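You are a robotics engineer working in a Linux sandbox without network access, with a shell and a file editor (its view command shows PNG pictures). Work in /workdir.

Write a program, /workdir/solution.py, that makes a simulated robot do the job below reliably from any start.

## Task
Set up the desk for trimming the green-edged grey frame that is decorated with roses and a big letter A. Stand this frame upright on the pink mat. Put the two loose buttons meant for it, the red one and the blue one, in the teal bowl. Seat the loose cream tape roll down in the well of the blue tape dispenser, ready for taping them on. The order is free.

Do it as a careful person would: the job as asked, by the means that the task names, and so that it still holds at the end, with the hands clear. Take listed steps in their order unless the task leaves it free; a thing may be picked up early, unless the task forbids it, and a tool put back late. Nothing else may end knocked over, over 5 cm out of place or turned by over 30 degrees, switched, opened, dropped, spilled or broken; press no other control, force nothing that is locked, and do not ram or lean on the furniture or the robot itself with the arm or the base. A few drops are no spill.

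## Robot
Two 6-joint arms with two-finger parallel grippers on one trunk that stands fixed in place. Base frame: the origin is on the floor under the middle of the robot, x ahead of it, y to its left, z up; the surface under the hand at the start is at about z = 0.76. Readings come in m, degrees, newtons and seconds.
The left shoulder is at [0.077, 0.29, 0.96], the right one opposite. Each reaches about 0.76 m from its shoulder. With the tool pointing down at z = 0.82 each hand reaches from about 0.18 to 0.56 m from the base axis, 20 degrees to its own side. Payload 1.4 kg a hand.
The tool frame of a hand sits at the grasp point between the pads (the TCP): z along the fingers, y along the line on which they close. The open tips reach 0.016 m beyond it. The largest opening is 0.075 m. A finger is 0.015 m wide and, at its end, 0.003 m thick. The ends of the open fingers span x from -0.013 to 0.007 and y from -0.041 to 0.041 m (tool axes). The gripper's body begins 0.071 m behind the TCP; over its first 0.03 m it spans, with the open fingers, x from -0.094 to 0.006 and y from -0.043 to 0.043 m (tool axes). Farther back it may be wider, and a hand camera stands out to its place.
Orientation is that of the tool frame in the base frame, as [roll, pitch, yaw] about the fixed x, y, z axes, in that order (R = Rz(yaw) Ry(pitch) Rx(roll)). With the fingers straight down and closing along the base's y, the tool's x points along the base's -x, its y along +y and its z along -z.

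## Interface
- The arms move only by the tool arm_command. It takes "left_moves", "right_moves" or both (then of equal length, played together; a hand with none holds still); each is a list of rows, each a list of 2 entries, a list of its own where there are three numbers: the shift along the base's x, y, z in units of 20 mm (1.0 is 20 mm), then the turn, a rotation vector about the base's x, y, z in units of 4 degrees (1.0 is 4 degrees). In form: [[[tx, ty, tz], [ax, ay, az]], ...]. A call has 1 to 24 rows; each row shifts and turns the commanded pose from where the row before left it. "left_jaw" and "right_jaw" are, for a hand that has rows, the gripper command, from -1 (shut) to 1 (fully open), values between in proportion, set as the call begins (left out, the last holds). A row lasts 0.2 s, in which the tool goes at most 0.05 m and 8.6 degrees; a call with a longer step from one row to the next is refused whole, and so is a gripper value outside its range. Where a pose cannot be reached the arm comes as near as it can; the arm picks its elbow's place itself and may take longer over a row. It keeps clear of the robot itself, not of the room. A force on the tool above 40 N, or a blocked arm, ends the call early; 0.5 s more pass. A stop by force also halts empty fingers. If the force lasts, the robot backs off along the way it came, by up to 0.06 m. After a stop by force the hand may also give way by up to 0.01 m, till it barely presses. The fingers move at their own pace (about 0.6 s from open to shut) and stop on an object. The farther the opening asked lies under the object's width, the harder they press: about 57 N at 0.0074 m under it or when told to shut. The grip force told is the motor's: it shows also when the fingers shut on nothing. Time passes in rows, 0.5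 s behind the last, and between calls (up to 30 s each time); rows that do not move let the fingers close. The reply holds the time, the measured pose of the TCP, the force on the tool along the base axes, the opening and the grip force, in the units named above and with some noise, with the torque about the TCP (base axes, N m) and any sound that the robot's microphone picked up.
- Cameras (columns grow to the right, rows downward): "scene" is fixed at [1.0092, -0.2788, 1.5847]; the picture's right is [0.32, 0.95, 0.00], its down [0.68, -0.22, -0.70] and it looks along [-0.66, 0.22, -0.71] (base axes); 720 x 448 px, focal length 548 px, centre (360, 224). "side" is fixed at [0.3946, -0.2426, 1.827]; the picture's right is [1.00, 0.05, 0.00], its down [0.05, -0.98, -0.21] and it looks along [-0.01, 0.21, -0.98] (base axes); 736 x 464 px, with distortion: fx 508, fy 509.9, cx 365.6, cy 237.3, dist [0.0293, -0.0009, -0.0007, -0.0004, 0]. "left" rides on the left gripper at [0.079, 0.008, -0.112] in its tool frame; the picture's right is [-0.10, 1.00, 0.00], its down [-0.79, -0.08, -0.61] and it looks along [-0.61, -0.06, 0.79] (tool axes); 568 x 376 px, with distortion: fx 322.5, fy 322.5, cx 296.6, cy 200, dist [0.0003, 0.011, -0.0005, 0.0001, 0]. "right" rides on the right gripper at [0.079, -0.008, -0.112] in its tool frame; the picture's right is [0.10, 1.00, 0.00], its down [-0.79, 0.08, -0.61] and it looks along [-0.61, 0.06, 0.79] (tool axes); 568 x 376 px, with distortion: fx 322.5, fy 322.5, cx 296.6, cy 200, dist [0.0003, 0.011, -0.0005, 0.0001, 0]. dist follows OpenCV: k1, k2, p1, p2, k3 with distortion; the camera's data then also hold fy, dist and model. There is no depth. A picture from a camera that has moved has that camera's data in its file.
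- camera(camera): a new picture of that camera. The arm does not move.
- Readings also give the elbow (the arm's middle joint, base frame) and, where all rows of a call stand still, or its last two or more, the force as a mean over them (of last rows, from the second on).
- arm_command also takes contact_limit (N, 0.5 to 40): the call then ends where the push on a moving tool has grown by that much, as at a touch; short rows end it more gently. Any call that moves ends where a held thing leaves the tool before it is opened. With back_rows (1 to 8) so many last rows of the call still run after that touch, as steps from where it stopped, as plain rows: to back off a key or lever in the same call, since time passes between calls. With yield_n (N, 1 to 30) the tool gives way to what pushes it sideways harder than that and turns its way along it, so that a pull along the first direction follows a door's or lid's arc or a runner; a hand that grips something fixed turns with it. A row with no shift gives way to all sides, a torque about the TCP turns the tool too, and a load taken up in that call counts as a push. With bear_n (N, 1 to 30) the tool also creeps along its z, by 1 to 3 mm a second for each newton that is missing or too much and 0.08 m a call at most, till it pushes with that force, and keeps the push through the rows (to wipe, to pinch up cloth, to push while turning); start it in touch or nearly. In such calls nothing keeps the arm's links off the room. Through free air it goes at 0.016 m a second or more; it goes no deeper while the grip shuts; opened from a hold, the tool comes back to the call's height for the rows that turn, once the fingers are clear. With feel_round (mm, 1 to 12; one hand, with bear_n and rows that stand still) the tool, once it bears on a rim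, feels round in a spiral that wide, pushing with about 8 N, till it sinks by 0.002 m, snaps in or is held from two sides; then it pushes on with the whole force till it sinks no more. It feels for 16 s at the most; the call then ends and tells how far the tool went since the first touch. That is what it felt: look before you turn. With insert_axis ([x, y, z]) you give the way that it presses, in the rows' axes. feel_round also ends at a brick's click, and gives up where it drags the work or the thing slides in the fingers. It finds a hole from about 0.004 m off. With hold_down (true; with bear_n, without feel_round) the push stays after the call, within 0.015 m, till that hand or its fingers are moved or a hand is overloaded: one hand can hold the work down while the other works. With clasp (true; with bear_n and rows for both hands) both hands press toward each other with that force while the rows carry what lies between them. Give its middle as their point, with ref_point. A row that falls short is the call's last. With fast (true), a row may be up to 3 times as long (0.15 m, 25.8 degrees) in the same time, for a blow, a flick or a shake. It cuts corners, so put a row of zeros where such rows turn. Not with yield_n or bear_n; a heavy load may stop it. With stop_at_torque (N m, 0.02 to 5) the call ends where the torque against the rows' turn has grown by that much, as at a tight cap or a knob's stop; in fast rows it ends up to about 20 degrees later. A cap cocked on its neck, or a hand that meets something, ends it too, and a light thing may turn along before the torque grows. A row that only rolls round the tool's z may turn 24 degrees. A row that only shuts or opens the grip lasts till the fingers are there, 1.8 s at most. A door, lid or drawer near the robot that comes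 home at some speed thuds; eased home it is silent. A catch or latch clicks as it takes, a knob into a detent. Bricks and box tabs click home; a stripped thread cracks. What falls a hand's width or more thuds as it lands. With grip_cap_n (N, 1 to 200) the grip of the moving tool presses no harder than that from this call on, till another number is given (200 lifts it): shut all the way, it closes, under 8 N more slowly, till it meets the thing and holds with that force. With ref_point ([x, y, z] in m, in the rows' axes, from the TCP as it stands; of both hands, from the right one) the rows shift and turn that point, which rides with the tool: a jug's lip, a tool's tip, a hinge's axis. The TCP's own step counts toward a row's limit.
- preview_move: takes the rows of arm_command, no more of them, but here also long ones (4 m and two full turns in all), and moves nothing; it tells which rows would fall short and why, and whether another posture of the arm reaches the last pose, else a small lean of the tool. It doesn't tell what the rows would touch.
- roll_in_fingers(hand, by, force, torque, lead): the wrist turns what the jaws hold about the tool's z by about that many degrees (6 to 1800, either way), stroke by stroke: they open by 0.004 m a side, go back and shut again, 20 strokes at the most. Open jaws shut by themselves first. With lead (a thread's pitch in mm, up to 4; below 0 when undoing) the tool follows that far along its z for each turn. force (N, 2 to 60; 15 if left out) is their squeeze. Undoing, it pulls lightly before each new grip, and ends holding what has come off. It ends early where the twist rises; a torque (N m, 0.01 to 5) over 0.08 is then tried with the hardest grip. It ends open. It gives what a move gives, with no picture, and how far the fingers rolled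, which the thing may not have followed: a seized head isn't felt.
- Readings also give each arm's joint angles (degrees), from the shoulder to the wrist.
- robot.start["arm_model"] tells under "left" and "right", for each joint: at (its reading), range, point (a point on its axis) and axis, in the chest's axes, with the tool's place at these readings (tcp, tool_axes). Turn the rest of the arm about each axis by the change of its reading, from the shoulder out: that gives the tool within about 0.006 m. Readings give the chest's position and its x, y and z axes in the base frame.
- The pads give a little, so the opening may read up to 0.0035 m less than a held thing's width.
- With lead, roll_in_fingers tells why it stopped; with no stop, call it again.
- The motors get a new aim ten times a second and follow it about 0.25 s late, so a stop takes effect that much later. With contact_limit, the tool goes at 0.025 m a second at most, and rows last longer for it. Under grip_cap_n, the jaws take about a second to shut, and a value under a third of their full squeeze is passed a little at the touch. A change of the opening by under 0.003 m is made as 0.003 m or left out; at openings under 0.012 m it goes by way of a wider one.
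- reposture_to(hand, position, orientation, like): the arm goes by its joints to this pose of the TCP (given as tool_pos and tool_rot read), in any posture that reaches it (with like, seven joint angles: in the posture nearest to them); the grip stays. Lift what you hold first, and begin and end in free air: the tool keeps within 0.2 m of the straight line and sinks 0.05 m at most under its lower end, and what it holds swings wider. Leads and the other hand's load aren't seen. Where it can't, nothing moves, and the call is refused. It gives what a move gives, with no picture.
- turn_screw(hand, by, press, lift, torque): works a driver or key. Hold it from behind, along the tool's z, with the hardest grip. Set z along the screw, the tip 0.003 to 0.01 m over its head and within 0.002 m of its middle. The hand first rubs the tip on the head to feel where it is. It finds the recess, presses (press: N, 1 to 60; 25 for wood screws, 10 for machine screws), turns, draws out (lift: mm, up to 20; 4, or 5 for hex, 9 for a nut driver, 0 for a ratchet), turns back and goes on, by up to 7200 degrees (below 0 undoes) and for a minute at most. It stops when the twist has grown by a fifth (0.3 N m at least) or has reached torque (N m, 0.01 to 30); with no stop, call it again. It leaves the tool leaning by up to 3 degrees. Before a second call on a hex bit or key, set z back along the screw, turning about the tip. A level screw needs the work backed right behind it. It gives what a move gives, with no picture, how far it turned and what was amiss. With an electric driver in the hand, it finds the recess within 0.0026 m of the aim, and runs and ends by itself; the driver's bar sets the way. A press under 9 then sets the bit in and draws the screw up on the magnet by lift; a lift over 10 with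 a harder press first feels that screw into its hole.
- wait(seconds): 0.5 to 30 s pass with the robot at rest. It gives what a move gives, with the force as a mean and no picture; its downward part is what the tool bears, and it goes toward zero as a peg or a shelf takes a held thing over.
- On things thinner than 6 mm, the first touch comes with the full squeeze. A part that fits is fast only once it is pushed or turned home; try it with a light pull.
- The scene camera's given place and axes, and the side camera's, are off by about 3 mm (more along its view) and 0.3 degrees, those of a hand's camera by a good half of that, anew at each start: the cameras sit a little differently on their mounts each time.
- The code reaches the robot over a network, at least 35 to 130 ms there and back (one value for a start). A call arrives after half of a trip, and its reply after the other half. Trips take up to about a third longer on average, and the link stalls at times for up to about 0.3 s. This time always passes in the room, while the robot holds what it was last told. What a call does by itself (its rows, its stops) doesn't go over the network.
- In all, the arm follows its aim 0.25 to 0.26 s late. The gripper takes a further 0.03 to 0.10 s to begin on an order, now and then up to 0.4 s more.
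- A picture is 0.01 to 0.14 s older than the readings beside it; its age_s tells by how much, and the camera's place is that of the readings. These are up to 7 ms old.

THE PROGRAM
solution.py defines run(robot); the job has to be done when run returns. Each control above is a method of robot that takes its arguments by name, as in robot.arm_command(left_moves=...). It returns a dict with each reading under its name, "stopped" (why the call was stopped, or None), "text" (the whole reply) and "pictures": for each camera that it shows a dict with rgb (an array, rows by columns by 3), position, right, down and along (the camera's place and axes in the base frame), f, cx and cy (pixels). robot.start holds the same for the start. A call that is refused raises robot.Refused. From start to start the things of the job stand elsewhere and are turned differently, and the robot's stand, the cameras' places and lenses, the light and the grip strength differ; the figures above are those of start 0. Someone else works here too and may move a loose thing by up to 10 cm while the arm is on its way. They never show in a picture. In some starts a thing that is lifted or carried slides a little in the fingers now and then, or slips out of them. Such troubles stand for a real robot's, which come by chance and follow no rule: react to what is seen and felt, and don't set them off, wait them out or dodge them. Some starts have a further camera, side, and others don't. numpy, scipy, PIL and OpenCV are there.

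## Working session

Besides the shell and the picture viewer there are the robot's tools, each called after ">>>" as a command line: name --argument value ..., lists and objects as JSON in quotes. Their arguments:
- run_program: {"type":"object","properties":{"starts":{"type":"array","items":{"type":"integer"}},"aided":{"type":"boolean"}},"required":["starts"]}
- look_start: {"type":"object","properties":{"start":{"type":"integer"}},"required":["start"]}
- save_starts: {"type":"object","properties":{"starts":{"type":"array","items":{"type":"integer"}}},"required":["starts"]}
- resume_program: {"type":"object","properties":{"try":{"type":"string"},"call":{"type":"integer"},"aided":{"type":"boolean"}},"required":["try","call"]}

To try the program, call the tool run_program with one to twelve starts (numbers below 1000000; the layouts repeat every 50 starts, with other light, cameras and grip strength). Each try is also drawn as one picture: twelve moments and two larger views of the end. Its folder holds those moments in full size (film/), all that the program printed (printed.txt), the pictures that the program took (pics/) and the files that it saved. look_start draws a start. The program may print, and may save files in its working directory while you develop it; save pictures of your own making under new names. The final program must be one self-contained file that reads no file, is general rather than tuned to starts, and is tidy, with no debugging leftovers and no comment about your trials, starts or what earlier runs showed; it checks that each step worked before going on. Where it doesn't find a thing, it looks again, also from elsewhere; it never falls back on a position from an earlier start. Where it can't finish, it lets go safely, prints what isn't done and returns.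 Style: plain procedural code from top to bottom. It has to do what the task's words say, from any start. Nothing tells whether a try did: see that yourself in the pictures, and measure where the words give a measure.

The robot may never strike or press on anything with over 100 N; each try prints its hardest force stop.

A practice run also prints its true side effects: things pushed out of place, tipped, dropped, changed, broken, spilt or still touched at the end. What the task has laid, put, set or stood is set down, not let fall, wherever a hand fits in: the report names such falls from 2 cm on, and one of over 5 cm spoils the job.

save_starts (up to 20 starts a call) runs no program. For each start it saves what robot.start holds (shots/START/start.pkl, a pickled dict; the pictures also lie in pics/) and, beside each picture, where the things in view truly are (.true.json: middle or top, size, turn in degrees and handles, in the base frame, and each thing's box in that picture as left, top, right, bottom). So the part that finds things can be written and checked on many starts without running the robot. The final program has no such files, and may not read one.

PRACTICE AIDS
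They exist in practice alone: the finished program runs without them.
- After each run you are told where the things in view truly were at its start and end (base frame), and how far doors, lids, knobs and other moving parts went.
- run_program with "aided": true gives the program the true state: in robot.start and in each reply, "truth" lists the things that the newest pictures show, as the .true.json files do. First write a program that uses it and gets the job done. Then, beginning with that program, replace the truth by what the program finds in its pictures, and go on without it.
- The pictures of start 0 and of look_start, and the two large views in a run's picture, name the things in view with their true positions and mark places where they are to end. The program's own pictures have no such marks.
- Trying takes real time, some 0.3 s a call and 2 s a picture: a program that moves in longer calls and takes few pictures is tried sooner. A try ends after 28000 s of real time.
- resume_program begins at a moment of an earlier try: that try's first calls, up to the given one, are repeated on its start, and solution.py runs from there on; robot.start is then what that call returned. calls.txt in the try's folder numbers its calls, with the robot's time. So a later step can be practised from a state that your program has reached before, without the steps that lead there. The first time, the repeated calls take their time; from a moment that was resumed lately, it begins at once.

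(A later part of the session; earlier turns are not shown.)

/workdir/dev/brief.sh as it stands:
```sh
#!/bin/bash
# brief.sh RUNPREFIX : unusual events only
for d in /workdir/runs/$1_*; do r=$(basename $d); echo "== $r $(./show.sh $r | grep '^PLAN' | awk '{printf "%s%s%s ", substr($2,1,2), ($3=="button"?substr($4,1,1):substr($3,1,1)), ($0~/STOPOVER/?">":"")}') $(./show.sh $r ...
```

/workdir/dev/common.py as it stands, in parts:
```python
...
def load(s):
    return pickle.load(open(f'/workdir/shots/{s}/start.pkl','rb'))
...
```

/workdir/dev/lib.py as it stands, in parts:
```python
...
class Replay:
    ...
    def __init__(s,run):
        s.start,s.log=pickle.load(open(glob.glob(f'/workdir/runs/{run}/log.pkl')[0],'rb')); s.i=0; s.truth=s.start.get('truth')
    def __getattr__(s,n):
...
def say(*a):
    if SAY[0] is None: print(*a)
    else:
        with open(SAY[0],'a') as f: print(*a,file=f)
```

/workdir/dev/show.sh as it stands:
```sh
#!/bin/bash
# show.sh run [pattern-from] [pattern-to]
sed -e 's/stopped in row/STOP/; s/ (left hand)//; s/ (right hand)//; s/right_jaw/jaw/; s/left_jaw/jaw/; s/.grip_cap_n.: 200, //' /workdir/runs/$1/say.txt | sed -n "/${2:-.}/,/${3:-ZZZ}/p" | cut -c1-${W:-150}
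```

>>> run_program --starts '[103,110,119,124,128,131,134,139,111,138,108,109]' --aided true

```text
start 103: the program ran to its end; ended at 342 s after 226 calls; force stops 0; side effects: none; picture: runs/026_start103/film.png
truly, at the start (base frame, m): decorated letter frame middle [0.412, 0.292, 0.829], turned 154.0 degrees; pink craft mat middle [0.708, 0.05, 0.761], turned -103.0 degrees; button middle [0.542, 0.126, 0.762], turned -169.0 degrees; bead bowl middle [0.413, -0.233, 0.783], turned 122.0 degrees; button middle [0.34, 0.041, 0.762], turned -178.0 degrees; tape roll middle [0.444, 0.123, 0.785], turned 152.0 degrees; tape dispenser well top [0.507, -0.01, 0.77], turned -90.0 degrees; tape strip middle [0.465, -0.01, 0.816], turned -90.0 degrees; tape dispenser middle [0.5, -0.01, 0.788], turned -90.0 degrees; frame strut middle [0.394, 0.247, 0.8], turned to 59.5 degrees (shut 0.0, open 60.0); chipboard scrap middle [0.59, -0.151, 0.761], turned -65.0 degrees; rubber stamp middle [0.6, 0.49, 0.774], turned -90.0 degrees; left desk drawer middle [0.481, 0.6, 0.653], slid to 0.0 (shut 0.0, open 0.32); middle desk drawer middle [0.481, 0.05, 0.653], slid to 0.0 (shut 0.0, open 0.32); chipboard scrap middle [0.582, -0.279, 0.761], turned -20.0 degrees
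truly, at the end (base frame, m): decorated letter frame middle [0.708, 0.103, 0.831], turned 81.0 degrees; pink craft mat middle [0.708, 0.05, 0.761], turned -103.0 degrees; button middle [0.411, -0.233, 0.769], turned 131.0 degrees; bead bowl middle [0.413, -0.233, 0.783], turned 122.0 degrees; button middle [0.41, -0.237, 0.772], turned -116.0 degrees; tape roll middle [0.508, -0.011, 0.795], turned -90.0 degrees; tape dispenser well top [0.507, -0.01, 0.77], turned -90.0 degrees
truly, parts that move: frame strut turns from 0 (shut) to 60 (open) degrees: 59.5 at the start, 59.5 to 59.9 on the way, 59.8 at the end; left desk drawer slides from 0 (shut) to 320 (open) mm: 0 at the start, 0 to 0 on the way, 0 at the end; middle desk drawer slides from 0 (shut) to 320 (open) mm: 0 at the start, 0 to 0 on the way, 0 at the end; hole press lever turns from 0 (shut) to 30 (open) degrees: -0 at the start, -0 to -0 on the way, -0 at the end; hole press pin slides from 0 (shut) to 22 (open) mm: -0 at the start, -0 to -0 on the way, -0 at the end; pencil box lid turns from 0 (shut) to 100 (open) degrees: -0 at the start, -0 to -0 on the way, -0 at the end
Done.

start 110: the program ran to its end; ended at 305 s after 194 calls; force stops 0; side effects: none; picture: runs/026_start110/film.png
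truly, at the start (base frame, m): decorated letter frame middle [0.445, 0.241, 0.829], turned -105.0 degrees; pink craft mat middle [0.708, 0.0, 0.761], turned -103.0 degrees; button middle [0.404, -0.05, 0.762], turned 95.0 degrees; bead bowl middle [0.442, -0.325, 0.783], turned 100.0 degrees; button middle [0.299, -0.203, 0.762], turned -93.0 degrees; tape roll middle [0.474, 0.018, 0.785], turned -5.0 degrees; tape dispenser well top [0.507, -0.06, 0.77], turned -90.0 degrees; tape strip middle [0.465, -0.06, 0.816], turned -90.0 degrees; tape dispenser middle [0.5, -0.06, 0.788], turned -90.0 degrees; frame strut middle [0.491, 0.233, 0.8], turned to 59.5 degrees (shut 0.0, open 60.0); rubber stamp middle [0.6, 0.44, 0.774], turned -90.0 degrees; chipboard scrap middle [0.59, -0.201, 0.761], turned -65.0 degrees; left desk drawer middle [0.481, 0.55, 0.653], slid to 0.0 (shut 0.0, open 0.32); wooden plaque middle [0.615, 0.56, 0.766], turned -87.0 degrees; ink pad middle [0.64, 0.33, 0.768], turned -90.0 degrees; rubber stamp middle [0.655, 0.44, 0.774], turned -85.0 degrees
truly, at the end (base frame, m): decorated letter frame middle [0.683, 0.034, 0.831], turned 148.0 degrees; pink craft mat middle [0.709, 0.0, 0.761], turned -103.0 degrees; bead bowl middle [0.442, -0.325, 0.783], turned 100.0 degrees; button middle [0.442, -0.324, 0.772], turned -4.0 degrees; tape roll middle [0.507, -0.059, 0.795], turned -90.0 degrees; tape dispenser well top [0.507, -0.06, 0.77], turned -90.0 degrees
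truly, parts that move: frame strut turns from 0 (shut) to 60 (open) degrees: 59.5 at the start, 58.3 to 59.9 on the way, 58.3 at the end; left desk drawer slides from 0 (shut) to 320 (open) mm: 0 at the start, 0 to 0 on the way, 0 at the end; hole press lever turns from 0 (shut) to 30 (open) degrees: -0 at the start, -0 to -0 on the way, -0 at the end; middle desk drawer slides from 0 (shut) to 320 (open) mm: 0 at the start, 0 to 0 on the way, 0 at the end; hole press pin slides from 0 (shut) to 22 (open) mm: -0 at the start, -0 to -0 on the way, -0 at the end
Done.

start 119: the program ran to its end; ended at 415 s after 284 calls; force stops 0; side effects: none; picture: runs/026_start119/film.png
truly, at the start (base frame, m): decorated letter frame middle [0.4, 0.262, 0.829], turned -143.0 degrees; pink craft mat middle [0.658, 0.05, 0.761], turned -103.0 degrees; button middle [0.47, 0.142, 0.762], turned -42.0 degrees; bead bowl middle [0.377, -0.174, 0.783], turned 65.0 degrees; button middle [0.255, -0.052, 0.762], turned -153.0 degrees; tape roll middle [0.31, 0.133, 0.785], turned -69.0 degrees; tape dispenser well top [0.457, -0.01, 0.77], turned -90.0 degrees; tape strip middle [0.415, -0.01, 0.816], turned -90.0 degrees; tape dispenser middle [0.45, -0.01, 0.788], turned -90.0 degrees; frame strut middle [0.432, 0.227, 0.8], turned to 59.5 degrees (shut 0.0, open 60.0); rubber stamp middle [0.55, 0.49, 0.774], turned -90.0 degrees; chipboard scrap middle [0.54, -0.151, 0.761], turned -65.0 degrees; middle desk drawer middle [0.431, 0.05, 0.653], slid to 0.0 (shut 0.0, open 0.32); left desk drawer middle [0.432, 0.6, 0.653], slid to 0.0 (shut 0.0, open 0.32); ink pad middle [0.59, 0.38, 0.768], turned -90.0 degrees; wooden plaque middle [0.565,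 0.61, 0.766], turned -87.0 degrees
truly, at the end (base frame, m): decorated letter frame middle [0.632, 0.108, 0.831], turned 143.0 degrees; pink craft mat middle [0.658, 0.05, 0.761], turned -103.0 degrees; bead bowl middle [0.377, -0.174, 0.783], turned 65.0 degrees; button middle [0.376, -0.178, 0.772], turned -153.0 degrees; tape roll middle [0.458, -0.009, 0.795], turned 90.0 degrees; tape dispenser well top [0.457, -0.01, 0.77], turned -90.0 degrees; embosser crank middle [0.543, -0.64, 0.872], turned to 0.0 degrees (shut 0.0, open 720.0); hole press lever middle [0.566, -0.36, 0.895], turned to -0.0 degrees (shut 0.0, open 30.0)
truly, parts that move: frame strut turns from 0 (shut) to 60 (open) degrees: 59.5 at the start, 59.5 to 59.9 on the way, 59.8 at the end; middle desk drawer slides from 0 (shut) to 320 (open) mm: 0 at the start, 0 to 0 on the way, 0 at the end; left desk drawer slides from 0 (shut) to 320 (open) mm: 0 at the start, 0 to 0 on the way, 0 at the end; hole press lever turns from 0 (shut) to 30 (open) degrees: -0 at the start, -0 to -0 on the way, -0 at the end; hole press pin slides from 0 (shut) to 22 (open) mm: -0 at the start, -0 to -0 on the way, -0 at the end; embosser crank turns from 0 (shut) to 720 (open) degrees: 0 at the start, 0 to 0 on the way, 0 at the end
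Done.

start 124: the program ran to its end; ended at 313 s after 182 calls; force stops 0; side effects: none; picture: runs/026_start124/film.png
truly, at the start (base frame, m): decorated letter frame middle [0.41, 0.355, 0.829], turned 21.0 degrees; pink craft mat middle [0.708, 0.05, 0.761], turned -103.0 degrees; button middle [0.313, 0.097, 0.762], turned 92.0 degrees; bead bowl middle [0.373, -0.151, 0.783], turned 170.0 degrees; button middle [0.504, -0.119, 0.762], turned -92.0 degrees; tape roll middle [0.398, 0.049, 0.785], turned -161.0 degrees; tape dispenser well top [0.507, -0.01, 0.77], turned -90.0 degrees; tape strip middle [0.465, -0.01, 0.816], turned -90.0 degrees; tape dispenser middle [0.5, -0.01, 0.788], turned -90.0 degrees; frame strut middle [0.389, 0.398, 0.8], turned to 59.5 degrees (shut 0.0, open 60.0); middle desk drawer middle [0.481, 0.05, 0.653], slid to 0.0 (shut 0.0, open 0.32); chipboard scrap middle [0.59, -0.151, 0.761], turned -65.0 degrees; chipboard scrap middle [0.582, -0.279, 0.761], turned -20.0 degrees
truly, at the end (base frame, m): decorated letter frame middle [0.706, 0.099, 0.831], turned 82.0 degrees; pink craft mat middle [0.708, 0.05, 0.761], turned -103.0 degrees; button middle [0.375, -0.154, 0.769], turned -148.0 degrees; bead bowl middle [0.373, -0.151, 0.783], turned 171.0 degrees; button middle [0.371, -0.15, 0.772], turned -64.0 degrees; tape roll middle [0.508, -0.01, 0.795], turned -88.0 degrees; tape dispenser well top [0.507, -0.01, 0.77], turned -90.0 degrees
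truly, parts that move: frame strut turns from 0 (shut) to 60 (open) degrees: 59.5 at the start, 59.4 to 59.5 on the way, 59.4 at the end; middle desk drawer slides from 0 (shut) to 320 (open) mm: 0 at the start, 0 to 0 on the way, 0 at the end; hole press lever turns from 0 (shut) to 30 (open) degrees: -0 at the start, -0 to -0 on the way, -0 at the end; hole press pin slides from 0 (shut) to 22 (open) mm: -0 at the start, -0 to -0 on the way, -0 at the end; left desk drawer slides from 0 (shut) to 320 (open) mm: 0 at the start, 0 to 0 on the way, 0 at the end; pencil box lid turns from 0 (shut) to 100 (open) degrees: -0 at the start, -0 to -0 on the way, -0 at the end
Done.

start 128: the program ran to its end; ended at 337 s after 206 calls; force stops 0; side effects: none; picture: runs/026_start128/film.png
truly, at the start (base frame, m): decorated letter frame middle [0.44, 0.295, 0.829], turned 37.0 degrees; pink craft mat middle [0.708, -0.05, 0.761], turned -103.0 degrees; button middle [0.405, 0.102, 0.762], turned 173.0 degrees; bead bowl middle [0.447, -0.364, 0.783], turned 129.0 degrees; button middle [0.31, -0.268, 0.762], turned 83.0 degrees; tape roll middle [0.414, 0.003, 0.785], turned -130.0 degrees; tape dispenser well top [0.507, -0.11, 0.77], turned -90.0 degrees; tape strip middle [0.465, -0.11, 0.816], turned -90.0 degrees; tape dispenser middle [0.5, -0.11, 0.788], turned -90.0 degrees; frame strut middle [0.408, 0.33, 0.8], turned to 59.5 degrees (shut 0.0, open 60.0); chipboard scrap middle [0.59, -0.251, 0.761], turned -65.0 degrees; middle desk drawer middle [0.481, -0.05, 0.653], slid to 0.0 (shut 0.0, open 0.32); ink pad middle [0.64, 0.28, 0.768], turned -90.0 degrees; chipboard scrap middle [0.582, -0.38, 0.761], turned -20.0 degrees
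truly, at the end (base frame, m): decorated letter frame middle [0.706, -0.008, 0.83], turned 78.0 degrees; pink craft mat middle [0.708, -0.05, 0.761], turned -103.0 degrees; bead bowl middle [0.447, -0.364, 0.783], turned 129.0 degrees; button middle [0.444, -0.362, 0.772], turned 142.0 degrees; tape roll middle [0.507, -0.111, 0.795], turned -91.0 degrees; tape dispenser well top [0.507, -0.11, 0.77], turned -90.0 degrees
truly, parts that move: frame strut turns from 0 (shut) to 60 (open) degrees: 59.5 at the start, 59.5 to 59.9 on the way, 59.9 at the end; middle desk drawer slides from 0 (shut) to 320 (open) mm: 0 at the start, 0 to 0 on the way, 0 at the end; hole press lever turns from 0 (shut) to 30 (open) degrees: -0 at the start, -0 to -0 on the way, -0 at the end; hole press pin slides from 0 (shut) to 22 (open) mm: -0 at the start, -0 to -0 on the way, -0 at the end; left desk drawer slides from 0 (shut) to 320 (open) mm: 0 at the start, 0 to 0 on the way, 0 at the end; trinket box lid turns from 0 (shut) to 105 (open) degrees: -0 at the start, -0 to -0 on the way, -0 at the end
Done.

start 131: the program ran to its end; ended at 347 s after 227 calls; force stops 0; side effects: none; picture: runs/026_start131/film.png
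truly, at the start (base frame, m): decorated letter frame middle [0.356, 0.125, 0.829], turned 112.0 degrees; pink craft mat middle [0.708, 0.0, 0.761], turned -103.0 degrees; button middle [0.4, -0.005, 0.762], turned 29.0 degrees; bead bowl middle [0.404, -0.238, 0.783], turned -154.0 degrees; button middle [0.385, -0.054, 0.762], turned 95.0 degrees; tape roll middle [0.501, 0.054, 0.785], turned -167.0 degrees; tape dispenser well top [0.507, -0.06, 0.77], turned -90.0 degrees; frame strut middle [0.313, 0.104, 0.8], turned to 59.5 degrees (shut 0.0, open 60.0); tape strip middle [0.465, -0.06, 0.816], turned -90.0 degrees; tape dispenser middle [0.5, -0.06, 0.788], turned -90.0 degrees; chipboard scrap middle [0.59, -0.201, 0.761], turned -65.0 degrees; middle desk drawer middle [0.481, 0.0, 0.653], slid to 0.0 (shut 0.0, open 0.32); chipboard scrap middle [0.582, -0.33, 0.761], turned -20.0 degrees; hole press lever middle [0.616, -0.41, 0.895], turned to -0.0 degrees (shut 0.0, open 30.0); ink pad middle [0.64, 0.33, 0.768], turned -90.0 degrees
truly, at the end (base frame, m): decorated letter frame middle [0.709, 0.048, 0.83], turned 71.0 degrees; pink craft mat middle [0.717, -0.002, 0.761], turned -106.0 degrees; bead bowl middle [0.404, -0.238, 0.783], turned -154.0 degrees; button middle [0.404, -0.239, 0.772], turned -11.0 degrees; tape roll middle [0.507, -0.06, 0.795], turned -89.0 degrees
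truly, parts that move: frame strut turns from 0 (shut) to 60 (open) degrees: 59.5 at the start, 59.2 to 59.9 on the way, 59.9 at the end; middle desk drawer slides from 0 (shut) to 320 (open) mm: 0 at the start, 0 to 0 on the way, 0 at the end; hole press lever turns from 0 (shut) to 30 (open) degrees: -0 at the start, -0 to -0 on the way, -0 at the end; hole press pin slides from 0 (shut) to 22 (open) mm: -0 at the start, -0 to -0 on the way, -0 at the end
Done.

start 134: the program ran to its end; ended at 319 s after 189 calls; force stops 0; side effects: none; picture: runs/026_start134/film.png
truly, at the start (base frame, m): decorated letter frame middle [0.336, 0.239, 0.829], turned 18.0 degrees; pink craft mat middle [0.658, 0.0, 0.761], turned -103.0 degrees; button middle [0.334, -0.02, 0.762], turned -178.0 degrees; bead bowl middle [0.358, -0.29, 0.783], turned 33.0 degrees; button middle [0.261, -0.033, 0.762], turned -79.0 degrees; tape roll middle [0.482, 0.046, 0.785], turned 3.0 degrees; tape dispenser well top [0.457, -0.06, 0.77], turned -90.0 degrees; hole press lever middle [0.566, -0.41, 0.895], turned to -0.0 degrees (shut 0.0, open 30.0); tape strip middle [0.415, -0.06, 0.816], turned -90.0 degrees; chipboard scrap middle [0.532, -0.329, 0.761], turned -20.0 degrees; tape dispenser middle [0.45, -0.06, 0.788], turned -90.0 degrees; chipboard scrap middle [0.54, -0.201, 0.761], turned -65.0 degrees; hole press pin middle [0.615, -0.41, 0.83], slid to -0.0 (shut 0.0, open 0.022); self-adhesive rose middle [0.62, -0.28, 0.766], turned -16.0 degrees; hole press middle [0.603, -0.41, 0.81], turned -90.0 degrees; middle desk drawer middle [0.431, 0.0, 0.653], slid to 0.0 (shut 0.0, open 0.32)
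truly, at the end (base frame, m): decorated letter frame middle [0.651, 0.058, 0.83], turned 70.0 degrees; pink craft mat middle [0.658, 0.0, 0.761], turned -103.0 degrees; button middle [0.36, -0.292, 0.769], turned 167.0 degrees; bead bowl middle [0.358, -0.29, 0.783], turned 33.0 degrees; button middle [0.359, -0.29, 0.772], turned -154.0 degrees; tape roll middle [0.458, -0.061, 0.795], turned -90.0 degrees; tape dispenser well top [0.458, -0.06, 0.77], turned -90.0 degrees; hole press lever middle [0.566, -0.41, 0.895], turned to -0.0 degrees (shut 0.0, open 30.0); embosser crank middle [0.543, -0.69, 0.872], turned to 0.0 degrees (shut 0.0, open 720.0)
truly, parts that move: hole press lever turns from 0 (shut) to 30 (open) degrees: -0 at the start, -0 to -0 on the way, -0 at the end; hole press pin slides from 0 (shut) to 22 (open) mm: -0 at the start, -0 to -0 on the way, -0 at the end; middle desk drawer slides from 0 (shut) to 320 (open) mm: 0 at the start, 0 to 0 on the way, 0 at the end; embosser crank turns from 0 (shut) to 720 (open) degrees: 0 at the start, 0 to 0 on the way, 0 at the end; frame strut turns from 0 (shut) to 60 (open) degrees: 59.5 at the start, 59.4 to 59.9 on the way, 59.8 at the end; left desk drawer slides from 0 (shut) to 320 (open) mm: 0 at the start, 0 to 0 on the way, 0 at the end
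Done.

start 139: the program ran to its end; ended at 371 s after 271 calls; force stops 0; side effects: none; picture: runs/026_start139/film.png
truly, at the start (base frame, m): decorated letter frame middle [0.42, 0.227, 0.829], turned -42.0 degrees; pink craft mat middle [0.708, 0.0, 0.761], turned -103.0 degrees; button middle [0.341, -0.034, 0.762], turned -65.0 degrees; bead bowl middle [0.485, -0.323, 0.783], turned -14.0 degrees; button middle [0.345, -0.09, 0.762], turned -45.0 degrees; tape roll middle [0.427, 0.069, 0.785], turned -98.0 degrees; tape dispenser well top [0.507, -0.06, 0.77], turned -90.0 degrees; tape strip middle [0.465, -0.06, 0.816], turned -90.0 degrees; tape dispenser middle [0.5, -0.06, 0.788], turned -90.0 degrees; frame strut middle [0.449, 0.265, 0.8], turned to 59.5 degrees (shut 0.0, open 60.0); chipboard scrap middle [0.59, -0.201, 0.761], turned -65.0 degrees; rubber stamp middle [0.6, 0.44, 0.774], turned -90.0 degrees; chipboard scrap middle [0.582, -0.33, 0.761], turned -20.0 degrees; left desk drawer middle [0.482, 0.55, 0.653], slid to 0.0 (shut 0.0, open 0.32); middle desk drawer middle [0.481, 0.0, 0.653], slid to 0.0 (shut 0.0, open 0.32); hole press lever middle [0.616, -0.41, 0.895], turned to -0.0 degrees (shut 0.0, open 30.0)
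truly, at the end (base frame, m): decorated letter frame middle [0.681, 0.029, 0.831], turned 10.0 degrees; pink craft mat middle [0.708, 0.0, 0.761], turned -103.0 degrees; bead bowl middle [0.485, -0.323, 0.783], turned -14.0 degrees; button middle [0.483, -0.327, 0.772], turned -31.0 degrees; tape roll middle [0.507, -0.06, 0.795], turned 90.0 degrees; tape dispenser well top [0.507, -0.06, 0.77], turned -90.0 degrees
truly, parts that move: frame strut turns from 0 (shut) to 60 (open) degrees: 59.5 at the start, 59.3 to 59.5 on the way, 59.3 at the end; left desk drawer slides from 0 (shut) to 320 (open) mm: 0 at the start, 0 to 0 on the way, 0 at the end; middle desk drawer slides from 0 (shut) to 320 (open) mm: 0 at the start, 0 to 0 on the way, 0 at the end; hole press lever turns from 0 (shut) to 30 (open) degrees: -0 at the start, -0 to -0 on the way, -0 at the end; hole press pin slides from 0 (shut) to 22 (open) mm: -0 at the start, -0 to -0 on the way, -0 at the end
Done.

start 111: the program ran to its end; ended at 389 s after 282 calls; force stops 0; side effects: none; picture: runs/026_start111/film.png
truly, at the start (base frame, m): decorated letter frame middle [0.308, 0.086, 0.829], turned 43.0 degrees; pink craft mat middle [0.678, 0.183, 0.761], turned -58.0 degrees; button middle [0.46, -0.013, 0.762], turned 32.0 degrees; bead bowl middle [0.675, -0.24, 0.783], turned 35.0 degrees; button middle [0.528, -0.092, 0.762], turned 157.0 degrees; tape roll middle [0.491, 0.13, 0.785], turned 46.0 degrees; tape dispenser well top [0.578, -0.002, 0.77], turned -45.0 degrees; frame strut middle [0.272, 0.118, 0.8], turned to 59.5 degrees (shut 0.0, open 60.0); tape strip middle [0.548, -0.032, 0.816], turned -45.0 degrees; ink pad middle [0.396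, 0.368, 0.768], turned -45.0 degrees; tape dispenser middle [0.573, -0.007, 0.788], turned -45.0 degrees; rubber stamp middle [0.29, 0.417, 0.774], turned -45.0 degrees; rubber stamp middle [0.329, 0.456, 0.774], turned -40.0 degrees; middle desk drawer middle [0.517, 0.022, 0.653], slid to 0.0 (shut 0.0, open 0.32)
truly, at the end (base frame, m): decorated letter frame middle [0.638, 0.223, 0.831], turned 121.0 degrees; pink craft mat middle [0.678, 0.183, 0.761], turned -58.0 degrees; button middle [0.675, -0.242, 0.769], turned 31.0 degrees; bead bowl middle [0.675, -0.24, 0.783], turned 35.0 degrees; button middle [0.678, -0.24, 0.772], turned 98.0 degrees; tape roll middle [0.579, -0.002, 0.795], turned -44.0 degrees; tape dispenser well top [0.578, -0.002, 0.77], turned -45.0 degrees; wooden plaque middle [0.215, 0.513, 0.766], turned -42.0 degrees; rubber stamp middle [0.29, 0.417, 0.774], turned -45.0 degrees; rubber stamp middle [0.329, 0.456, 0.774], turned -40.0 degrees; sanding block middle [0.113, 0.608, 0.775], turned 45.0 degrees; paint palette middle [0.382, 0.552, 0.765], turned -45.0 degrees; ink pad middle [0.396, 0.368, 0.768], turned -45.0 degrees; chipboard card middle [0.488, 0.467, 0.761], turned -49.0 degrees
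truly, parts that move: frame strut turns from 0 (shut) to 60 (open) degrees: 59.5 at the start, 59.5 to 59.9 on the way, 59.7 at the end; middle desk drawer slides from 0 (shut) to 320 (open) mm: 0 at the start, 0 to 0 on the way, 0 at the end; left desk drawer slides from 0 (shut) to 320 (open) mm: 0 at the start, 0 to 0 on the way, 0 at the end; pencil box lid turns from 0 (shut) to 100 (open) degrees: -0 at the start, -0 to -0 on the way, -0 at the end; hole press lever turns from 0 (shut) to 30 (open) degrees: -0 at the start, -0 to -0 on the way, -0 at the end; hole press pin slides from 0 (shut) to 22 (open) mm: -0 at the start, -0 to -0 on the way, -0 at the end
Done.

start 138: the program ran to its end; ended at 316 s after 217 calls; force stops 0; side effects: none; picture: runs/026_start138/film.png
truly, at the start (base frame, m): decorated letter frame middle [0.35, 0.142, 0.829], turned -88.0 degrees; pink craft mat middle [0.607, 0.183, 0.761], turned -58.0 degrees; button middle [0.244, 0.064, 0.762], turned -58.0 degrees; bead bowl middle [0.564, -0.231, 0.783], turned 150.0 degrees; button middle [0.446, -0.144, 0.762], turned -179.0 degrees; tape roll middle [0.46, 0.05, 0.785], turned -35.0 degrees; tape dispenser well top [0.507, -0.002, 0.77], turned -45.0 degrees; frame strut middle [0.397, 0.148, 0.8], turned to 59.5 degrees (shut 0.0, open 60.0); tape strip middle [0.477, -0.032, 0.816], turned -45.0 degrees; tape dispenser middle [0.502, -0.007, 0.788], turned -45.0 degrees; ink pad middle [0.325, 0.368, 0.768], turned -45.0 degrees; rubber stamp middle [0.219, 0.417, 0.774], turned -45.0 degrees; rubber stamp middle [0.258, 0.456, 0.774], turned -40.0 degrees; middle desk drawer middle [0.447, 0.022, 0.653], slid to 0.0 (shut 0.0, open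 0.32); chipboard card middle [0.417, 0.467, 0.761], turned -49.0 degrees; chipboard scrap middle [0.665, -0.043, 0.761], turned -20.0 degrees
truly, at the end (base frame, m): decorated letter frame middle [0.594, 0.148, 0.831], turned -171.0 degrees; pink craft mat middle [0.607, 0.183, 0.761], turned -58.0 degrees; bead bowl middle [0.564, -0.231, 0.783], turned 150.0 degrees; button middle [0.562, -0.232, 0.772], turned 77.0 degrees; tape roll middle [0.508, -0.002, 0.795], turned -43.0 degrees; tape dispenser well top [0.507, -0.002, 0.77], turned -45.0 degrees; paint dauber middle [0.23, 0.598, 0.801], turned -45.0 degrees; bead jar lid middle [0.339, 0.707, 0.849], turned -45.0 degrees; rubber stamp middle [0.258, 0.456, 0.774], turned -40.0 degrees; rubber stamp middle [0.219, 0.417, 0.774], turned -45.0 degrees; wooden plaque middle [0.145, 0.513, 0.766], turned -42.0 degrees; paint palette middle [0.311, 0.552, 0.765], turned -45.0 degrees; bead jar middle [0.339, 0.707, 0.806], turned -45.0 degrees; ink pad middle [0.325, 0.368, 0.768], turned -45.0 degrees; sanding block middle [0.042, 0.608, 0.775], turned 45.0 degrees; chipboard card middle [0.417, 0.467, 0.761], turned -49.0 degrees
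truly, parts that move: frame strut turns from 0 (shut) to 60 (open) degrees: 59.5 at the start, 59.5 to 59.9 on the way, 59.6 at the end; middle desk drawer slides from 0 (shut) to 320 (open) mm: 0 at the start, 0 to 0 on the way, 0 at the end; trinket box lid turns from 0 (shut) to 105 (open) degrees: -0 at the start, -0 to -0 on the way, -0 at the end; hole press lever turns from 0 (shut) to 30 (open) degrees: -0 at the start, -0 to -0 on the way, -0 at the end; hole press pin slides from 0 (shut) to 22 (open) mm: -0 at the start, -0 to -0 on the way, -0 at the end
Done.

start 108: the program ran to its end; ended at 363 s after 265 calls; force stops 0; side effects: none; picture: runs/026_start108/film.png
truly, at the start (base frame, m): decorated letter frame middle [0.413, 0.147, 0.829], turned -30.0 degrees; pink craft mat middle [0.678, 0.183, 0.761], turned -58.0 degrees; button middle [0.308, 0.076, 0.762], turned 158.0 degrees; bead bowl middle [0.611, -0.216, 0.783], turned -157.0 degrees; button middle [0.484, -0.195, 0.762], turned 77.0 degrees; tape roll middle [0.407, -0.022, 0.785], turned -67.0 degrees; tape dispenser well top [0.578, -0.002, 0.77], turned -45.0 degrees; frame strut middle [0.433, 0.19, 0.8], turned to 59.5 degrees (shut 0.0, open 60.0); tape strip middle [0.548, -0.032, 0.816], turned -45.0 degrees; ink pad middle [0.396, 0.368, 0.768], turned -45.0 degrees; rubber stamp middle [0.29, 0.417, 0.774], turned -45.0 degrees; tape dispenser middle [0.573, -0.007, 0.788], turned -45.0 degrees; rubber stamp middle [0.329, 0.456, 0.774], turned -40.0 degrees; middle desk drawer middle [0.517, 0.022, 0.653], slid to 0.0 (shut 0.0, open 0.32); chipboard card middle [0.488, 0.467, 0.761], turned -49.0 degrees
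truly, at the end (base frame, m): decorated letter frame middle [0.685, 0.113, 0.831], turned 49.0 degrees; pink craft mat middle [0.678, 0.183, 0.761], turned -58.0 degrees; button middle [0.614, -0.218, 0.769], turned 172.0 degrees; bead bowl middle [0.611, -0.216, 0.783], turned -157.0 degrees; button middle [0.612, -0.218, 0.772], turned 77.0 degrees; tape roll middle [0.578, -0.001, 0.795], turned -43.0 degrees; tape dispenser well top [0.578, -0.002, 0.77], turned -45.0 degrees; paint dauber middle [0.3, 0.598, 0.801], turned -45.0 degrees; wooden plaque middle [0.215, 0.513, 0.766], turned -42.0 degrees; rubber stamp middle [0.29, 0.417, 0.774], turned -45.0 degrees; rubber stamp middle [0.329, 0.456, 0.774], turned -40.0 degrees; bead jar lid middle [0.41, 0.707, 0.849], turned -45.0 degrees; sanding block middle [0.113, 0.608, 0.775], turned 45.0 degrees; paint palette middle [0.382, 0.552, 0.765], turned -45.0 degrees; ink pad middle [0.396, 0.368, 0.768], turned -45.0 degrees; bead jar middle [0.41, 0.707, 0.806], turned -45.0 degrees
truly, parts that move: frame strut turns from 0 (shut) to 60 (open) degrees: 59.5 at the start, 59.5 to 59.9 on the way, 59.8 at the end; middle desk drawer slides from 0 (shut) to 320 (open) mm: 0 at the start, 0 to 0 on the way, 0 at the end; hole press lever turns from 0 (shut) to 30 (open) degrees: -0 at the start, -0 to -0 on the way, -0 at the end; trinket box lid turns from 0 (shut) to 105 (open) degrees: -0 at the start, -0 to -0 on the way, -0 at the end
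Done.

start 109: the program ran to its end; ended at 323 s after 235 calls; force stops 0; side effects: none; picture: runs/026_start109/film.png
truly, at the start (base frame, m): decorated letter frame middle [0.422, 0.272, 0.829], turned 105.0 degrees; pink craft mat middle [0.708, -0.05, 0.761], turned -103.0 degrees; button middle [0.544, 0.005, 0.762], turned -96.0 degrees; bead bowl middle [0.426, -0.387, 0.783], turned 41.0 degrees; button middle [0.322, -0.097, 0.762], turned -105.0 degrees; tape roll middle [0.427, 0.095, 0.785], turned -111.0 degrees; tape dispenser well top [0.507, -0.11, 0.77], turned -90.0 degrees; tape strip middle [0.465, -0.11, 0.816], turned -90.0 degrees; frame strut middle [0.377, 0.256, 0.8], turned to 59.5 degrees (shut 0.0, open 60.0); tape dispenser middle [0.5, -0.11, 0.788], turned -90.0 degrees; chipboard scrap middle [0.59, -0.251, 0.761], turned -65.0 degrees; rubber stamp middle [0.6, 0.39, 0.774], turned -90.0 degrees; left desk drawer middle [0.482, 0.5, 0.653], slid to 0.0 (shut 0.0, open 0.32); middle desk drawer middle [0.481, -0.05, 0.653], slid to 0.0 (shut 0.0, open 0.32); wooden plaque middle [0.615, 0.51, 0.766], turned -87.0 degrees; chipboard scrap middle [0.582, -0.38, 0.761], turned -20.0 degrees
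truly, at the end (base frame, m): decorated letter frame middle [0.707, -0.011, 0.831], turned 77.0 degrees; pink craft mat middle [0.708, -0.05, 0.761], turned -103.0 degrees; button middle [0.432, -0.382, 0.769], turned -84.0 degrees; bead bowl middle [0.426, -0.387, 0.783], turned 41.0 degrees; button middle [0.426, -0.389, 0.772], turned 165.0 degrees; tape roll middle [0.507, -0.111, 0.795], turned -90.0 degrees; tape dispenser well top [0.507, -0.11, 0.77], turned -90.0 degrees; hole press lever middle [0.616, -0.46, 0.895], turned to -0.0 degrees (shut 0.0, open 30.0)
truly, parts that move: frame strut turns from 0 (shut) to 60 (open) degrees: 59.5 at the start, 59.4 to 59.9 on the way, 59.4 at the end; left desk drawer slides from 0 (shut) to 320 (open) mm: 0 at the start, 0 to 0 on the way, 0 at the end; middle desk drawer slides from 0 (shut) to 320 (open) mm: 0 at the start, 0 to 0 on the way, 0 at the end; hole press lever turns from 0 (shut) to 30 (open) degrees: -0 at the start, -0 to -0 on the way, -0 at the end; hole press pin slides from 0 (shut) to 22 (open) mm: -0 at the start, -0 to -0 on the way, -0 at the end; pencil box lid turns from 0 (shut) to 100 (open) degrees: -0 at the start, -0 to -0 on the way, -0 at the end; right desk drawer slides from 0 (shut) to 320 (open) mm: 0 at the start, 0 to 0 on the way, 0 at the end
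Done.
```

```bash
cd /workdir/dev; ./brief.sh 026; for d in /workdir/runs/026_*; do echo $(basename $d) $(grep 'refit frame.*False' $d/say.txt | sed -E 's/.*\[([^]]*)\] False/\1/' | awk '$1<1.1{printf "(%s %s v%s) ",$1,$2,$3}'); done; W=170 ./show.sh 026_start131 'PLAN frame' 'PLAN [rb]'
```

```text
== 026_start103 rol frl rel blr  [-1. -1. 55.]
== 026_start108 ror rer blr frl  [ 1.5 -0.  49. ]
== 026_start109 ror frr rer blr  [ 1.  1. 54.]
== 026_start110 ror frr rer blr  [ 1.  1. 51.]
== 026_start111 frl rer blr rol> rol> ror  [ 2.2 -2.1 58. ]
  pic#35 l UNPLACED q=0.12 a=120 chi=-1 [0. 0. 0. 0. 0. 0.]
  pic#41 l UNPLACED q=0.11 a=104 chi=-1 [0. 0. 0. 0. 0. 0.]
refit roll [488.9 144.4 785.5] yaw 25 err [-8.1 -1.6 -0.5] 1.1 [0.31 1.86 1.  ] True
setback
== 026_start119 ror rol frr rel blr  [ 0. -1. 50.]
setback
== 026_start124 rol frl rer blr  [ 0.  0. 53.]
== 026_start128 ror frl rer blr  [ 1.  0. 61.]
== 026_start131 rol frl rer blr  [ 0. -1. 50.]
== 026_start134 ror frl rer blr  [ 2.  1. 57.]
== 026_start138 ror frr rer blr  [ 0.1 -0.  49. ]
== 026_start139 ror ror frl rer blr  [ 3.  2. 59.][ 0.  2. 57.]
refit roll [454.5 113.7 785.5] yaw 4 err [-5.5 -1.3 -0.5] 0.4 [0.85 1.73 1.  ] True
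setback
blocked [ 2.6  2.2 57.8] true [ 3.  2. 59.] strip [[0.816, 0.816]]
026_start103
026_start108
026_start109 (1.04 1.02 v1.83) (0.91 0.92 v1.29) (1. 1. v1.87) (1. 1.01 v1.87) (0.98 1. v1.93) (0.99 1. v1.87) (0.92 0.92 v1.72) (0.88 0.88 v1.34) (1.01 1.02 v1.82) (1.08 1.08 v1.89)
026_start110
026_start111
026_start119 (1.08 1.05 v1.98) (1.05 1.02 v1.95) (1.03 1.01 v1.93) (1.08 1.1 v1.93) (1.07 1.01 v1.82)
026_start124
026_start128
026_start131
026_start134
026_start138
026_start139
PLAN frame left final 7.0 place [0.7   0.06  0.762] skew [0. 0. 0.] q [ 58.  12. 124.  18. 123. -25.] [ 27.  59.  50.  32.  79. -87.]
  #103 t=156.7 l n=1 {'jaw': 0.5466666666666669} [0.468, -0.0597, 0.8747] F [-0.1, 0.9, 0.4] gap 0.058 0.0  
  #106 t=159.2 l n=5  [0.4618, -0.0709, 0.9043] F [3.2, -4.1, -0.1] gap 0.058 0.0  
  #109 t=163.6 l n=17  [0.3025, 0.0655, 0.9332] F [0.9, -1.0, 0.2] gap 0.058 0.1  
  #112 t=165.3 l n=4  [0.2977, 0.0689, 0.9252] F [1.0, -2.5, -0.2] gap 0.058 0.1  
  #115 t=166.6 l n=1  [0.2977, 0.0689, 0.9251] F [1.1, -2.3, -0.5] gap 0.058 0.1  
  pic#116 l  q=0.70 a=947 chi=16 [ 0.1  8.8 -0.9 -0.3 -0.1 -0.2]
refit frame [351.1 133.5 829. ] yaw 112 err [-4.9  8.5  0. ] -0.4 [1.61 1.61 2.33] False
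  #117 t=169.1 l n=7  [0.3134, 0.0628, 0.9038] F [-1.7, 1.8, 1.3] gap 0.058 0.2  
  #118 t=171.1 l n=7  [0.332, 0.0605, 0.8842] F [-1.3, -0.8, 2.1] gap 0.058 0.0  
  #121 t=172.1 l n=1  [0.332, 0.0606, 0.8841] F [-0.2, -0.2, 2.3] gap 0.058 0.2  
  pic#122 l  q=0.73 a=824 chi=5 [-0.5  2.2  1.6 -0.1  0.1 -0.4]
refit frame [351.4 134.  829. ] yaw 111 err [-4.6  9.   0. ] -0.6 [1.58 1.58 1.99] False
  #123 t=174.0 l n=2 {'jaw': -1.0} [0.333, 0.061, 0.8827] F [-0.9, 0.7, -0.1] gap 0.0117 58.4  
took frame left
  #124 t=176.0 l n=7  [0.3288, 0.062, 0.9065] F [-0.2, 0.2, -4.0] gap 0.0115 57.6  
  #125 t=182.4 l n=18  [0.6396, 0.017, 0.9017] F [-13.2, 7.1, -2.5] gap 0.0115 57.9  
  #126 t=184.0 l n=5  [0.64, 0.0172, 0.9019] F [-7.8, 2.6, -2.3] gap 0.0115 57.5  
  pic#127 l  q=0.30 a=310 chi=5 [ 2.6  0.4 -2.2  0.1  0.4  0.1]
regauge frame [692.9  55.4 843.8] yaw 67 err [-4.1  8.4  6.8] -1.0 [1.31 1.37] [  0.6   0.3   0.1  -5.3 -72.3  30.8]
  #130 t=186.9 l n=6  [0.6433, 0.0162, 0.8965] F [0.9, 0.0, 0.1] gap 0.0115 57.9  
  #131 t=188.5 l n=5  [0.6476, 0.0171, 0.8934] F [0.8, -0.9, 2.3] gap 0.0115 57.9  
  #132 t=190.1 l n=5  [0.6475, 0.0143, 0.8923] F [5.6, -3.3, 0.7] gap 0.0115 57.6  
down 6.4
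  #133 t=192.3 l n=2 {'jaw': 0.5466666666666669} [0.6476, 0.0151, 0.8924] F [-0.4, 0.2, 0.2] gap 0.0585 0.1  
  #134 t=194.7 l n=9  [0.6165, 0.0374, 0.9297] F [4.4, -1.5, -1.0] gap 0.0585 0.1  
  #135 t=195.6 l n=1  [0.6165, 0.0374, 0.9297] F [4.1, -1.8, -0.3] gap 0.0585 0.1  
  pic#136 l  q=0.46 a=689 chi=1 [ 0.2 -1.1 -0.6  0.1  0.2 -0.1]
refit frame [708.4  54.8 831. ] yaw 71 err [-0.6  6.8  1. ] 0.1 [1.38 1.34 2.17] False
PLAN red button right final 7.1 place [ 0.4   -0.233  0.776] skew [ 0.  0. 90.] q [ 45.  57.  67.  56.  89. -42.] [  5.  36. 102.  42.  89.  38.]
```

```bash
cd /workdir/dev; cat > t71.py <<'E'
from lib import *
import re
for d in sorted(sum([glob.glob(f'/workdir/runs/{p}_*') for p in sys.argv[1:]],[])):
    if not os.path.exists(d+'/say.txt'): continue
    L=open(d+'/say.txt').read().splitlines(); start,log=pickle.load(open(d+'/log.pkl','rb'))
    for i,l in enumerate(L):
        if l.startswith('took frame'):
            j=next(k for k in range(i,len(L)) if L[k].startswith('regauge frame') or k==len(L)-1)
            zs=[]
            for m in [L[i-1]]+L[i:j]:
                n=re.match(r'  #(\d+)',m)
                if n:
                    t=[x for x in log[int(n[1])-1][2].get('truth',[]) if x['name'].startswith('decorated')]
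                    zs.append(round(t[0]['centre'][2]*1e3-829) if t else None)
            print(os.path.basename(d),zs,re.sub(r'.*err','',L[j]))
E
python3 t71.py 025 026 022
```

```text
022_start32 [0, 6, 7, 8]  [-8.2  5.4 -1.9] -0.8 [1.29 1.29] [-0.4  3.8 -0.1  9.2 19.4 -8.8]
022_start33 [0, 13, 6, 6]  [-1.6 -5.8 -1.5] -1.2 [1.18 1.15] [ 0.2 -0.2 -1.5 38.1 -9.9 15.4]
022_start34 [0, 20, 11, 11]  [ 0.2  0.5 -3. ] -0.2 [1.36 1.39] [ 0.   1.5 -0.7 13.   9.4 19.4]
022_start35 [0, 5, 17, 17]  [ 0.6  1.5 -3.9] 1.7 [1.4  1.22] [  1.2   0.3  -1.3 -60.8  20.4 -42.9]
022_start36 [0, 13, 67, 7, 7]  [-4.6  2.9  2.2] -2.0 [0.87 1.25] [12.8  1.7 12.2  0.5 56.1 18.9]
022_start39 [0, 25, 7, 6, 6]  [12.5 -8.   0.6] 1.9 [1.37 1.28] [ -0.3  -0.2  -0.9 -46.7 -14.5 -51.5]
022_start58 [0, 26, 10, 10]  [-2.6 -2.6 -0.9] 0.7 [1.59 1.56] [-0.2 -2.4  0.4 -9.1  1.7  4.3]
022_start61 [0, 17, 11, 11]  [-2.6  5.5  1.3] -2.8 [1.3  1.32] [ -0.5  -2.7  -0.1 -23.4  23.5  41.6]
022_start67 [0, 26, 9, 9]  [-4.4  7.7 -0.2] 0.5 [1.58 1.64] [ -0.6   1.6   1.4  25.6  74.9 -12. ]
022_start73 [0, 20, 11, 11]  [3.3 9.5 0.7] -2.1 [1.25 1.32] [ 0.4  3.3 -0.3 55.9 73.6 23.3]
022_start80 [3, 13, 29, 12, 12]  [ 2.3 -3.7 -1.5] -2.0 [0.93 1.3 ] [ -0.7  -2.6 -10.6  34.9  50.7  16. ]
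022_start88 [0, 21, 7, 7]  [ 8.6 -0.3 -5.8] -2.4 [1.07 1.03] [ 0.3 -3.5 -1.4 60.8 -1.1 20. ]
025_start100 [0, 20, 10, 10]  [ 0.4 -0.4 -0.7] -0.8 [1.39 1.35] [-0.   0.5 -0.1 25.1  2.4 12.9]
025_start101 [0, 5, 8, 8]  [-1.2  2.  -0. ] -2.0 [1.28 1.22] [ 0.4 -2.1 -1.3 22.6 -0.3 -0.9]
025_start102 [0, 21, 9, 9]  [-0.   2.2 -0.5] -0.5 [1.36 1.33] [ -0.6  -1.7   0.6  12.7 -82.5  22.3]
025_start104 [0, 24, 8, 8]  [ 0.2  0.7 -0.4] 1.4 [1.44 1.44] [-0.4 -1.5 -0.9  0.7  7.3 -9.4]
025_start105 [0, 15, 7, 7]  [-7.2  9.5  0.2] 0.7 [1.56 1.56] [  0.3   0.1   0.1 -24.1 -13.6 -13.7]
025_start106 [0, 24, 12, 10, 10]  [-1.5 -4.1  0.1] -3.5 [1.34 1.38] [ -0.3   0.2   0.5 -19.6  33.3  71.4]
025_start107 [0, 11, 11, 11, 11]  [-4.2  5.8 -5.1] -2.0 [1.05 1.12] [  0.2  -0.8  -0.8  33.   34.8 -48.8]
025_start59 [1, 5, 10, 10]  [-2.3  0.6  4.3] -1.4 [1.19 1.36] [-1.9 -1.9 -4.  26.3 23.7 17.7]
025_start73 [0, 19, 11, 11]  [ 3.4  9.9 -0.7] 0.4 [1.27 1.29] [-0.2  3.  -1.  56.9 16.5 13.4]
025_start86 [0, 26, 12, 12]  [-1.3  1.2 -0.9] 0.0 [1.62 1.66] [  1.   -2.   -0.6 -23.   -3.6 -21.3]
025_start88 [0, 12, 7, 7]  [ 6.9 -0.1 -1.4] -1.0 [1.18 1.07] [ -0.   -4.1  -1.2  15.8  -8.5 -23.2]
026_start103 [0, 25, 8, 8]  [ 4.5 -0.1 -2.2] -0.0 [1.25 1.26] [ -0.6  -0.8  -0.5  -6.  -25.8 -13.8]
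026_start108 [0, 25, 8, 9, 9]  [-7.  11.1 -0.6] 1.1 [1.49 1.48] [ 0.3 -1.8  0.3 -4.1  8.7 -8.9]
026_start109 [1, 5, 9, 9]  [-3.2  1.6 -6.2] 2.2 [0.81 0.92] [  4.2  -2.    2.2 -67.9 -38.4 -37.4]
026_start110 [0, 10, 11, 7, 7]  [ 2.4  5.1 -4.2] 1.3 [1.26 1.08] [ -0.1  -3.7  -0.1 -34.3  20.5 -85.1]
026_start111 [0, 16, 14, 14]  [-7.8 -0.7  0.1] -0.6 [1.42 1.38] [-0.2 -0.8  0.3  6.8 -8.9  1. ]
026_start119 [0, 7, 8, 8]  [-1.8  0.7 -1.9] -3.1 [1.2  1.22] [ 0.7 -4.3  0.1 35.6 55.4 53.8]
026_start124 [0, 26, 17, 17]  [-5.8 -1.6 -4.4] -1.2 [1.39 1.43] [-0.3  1.4 -0.5 -4.3  3.5 19.3]
026_start128 [-1, 8, 5, 5]  [-5.8 -0.4  1.8] 1.0 [1.09 1.27] [ -5.2   0.8  14.2  -2.4 -26.8 -10. ]
026_start131 [0, 22, 8, 8]  [-4.1  8.4  6.8] -1.0 [1.31 1.37] [  0.6   0.3   0.1  -5.3 -72.3  30.8]
026_start134 [0, 26, 10, 10]  [ 1.3 -5.3 -1.5] 0.2 [1.31 1.32] [ 0.1  0.   0.3 -3.  -1.4 -0.8]
026_start138 [0, 19, 7, 7, 7]  [-9.  -0.3  0.1] -0.0 [1.13 1.15] [ -0.2  -2.1   0.5  -7.7 -26.7 -11.5]
026_start139 [0, 21, 7, 7]  [-4.6 -1.1 -4. ] -0.2 [1.44 1.47] [-0.1  1.9 -1.6 11.7 26.8 14.7]
```

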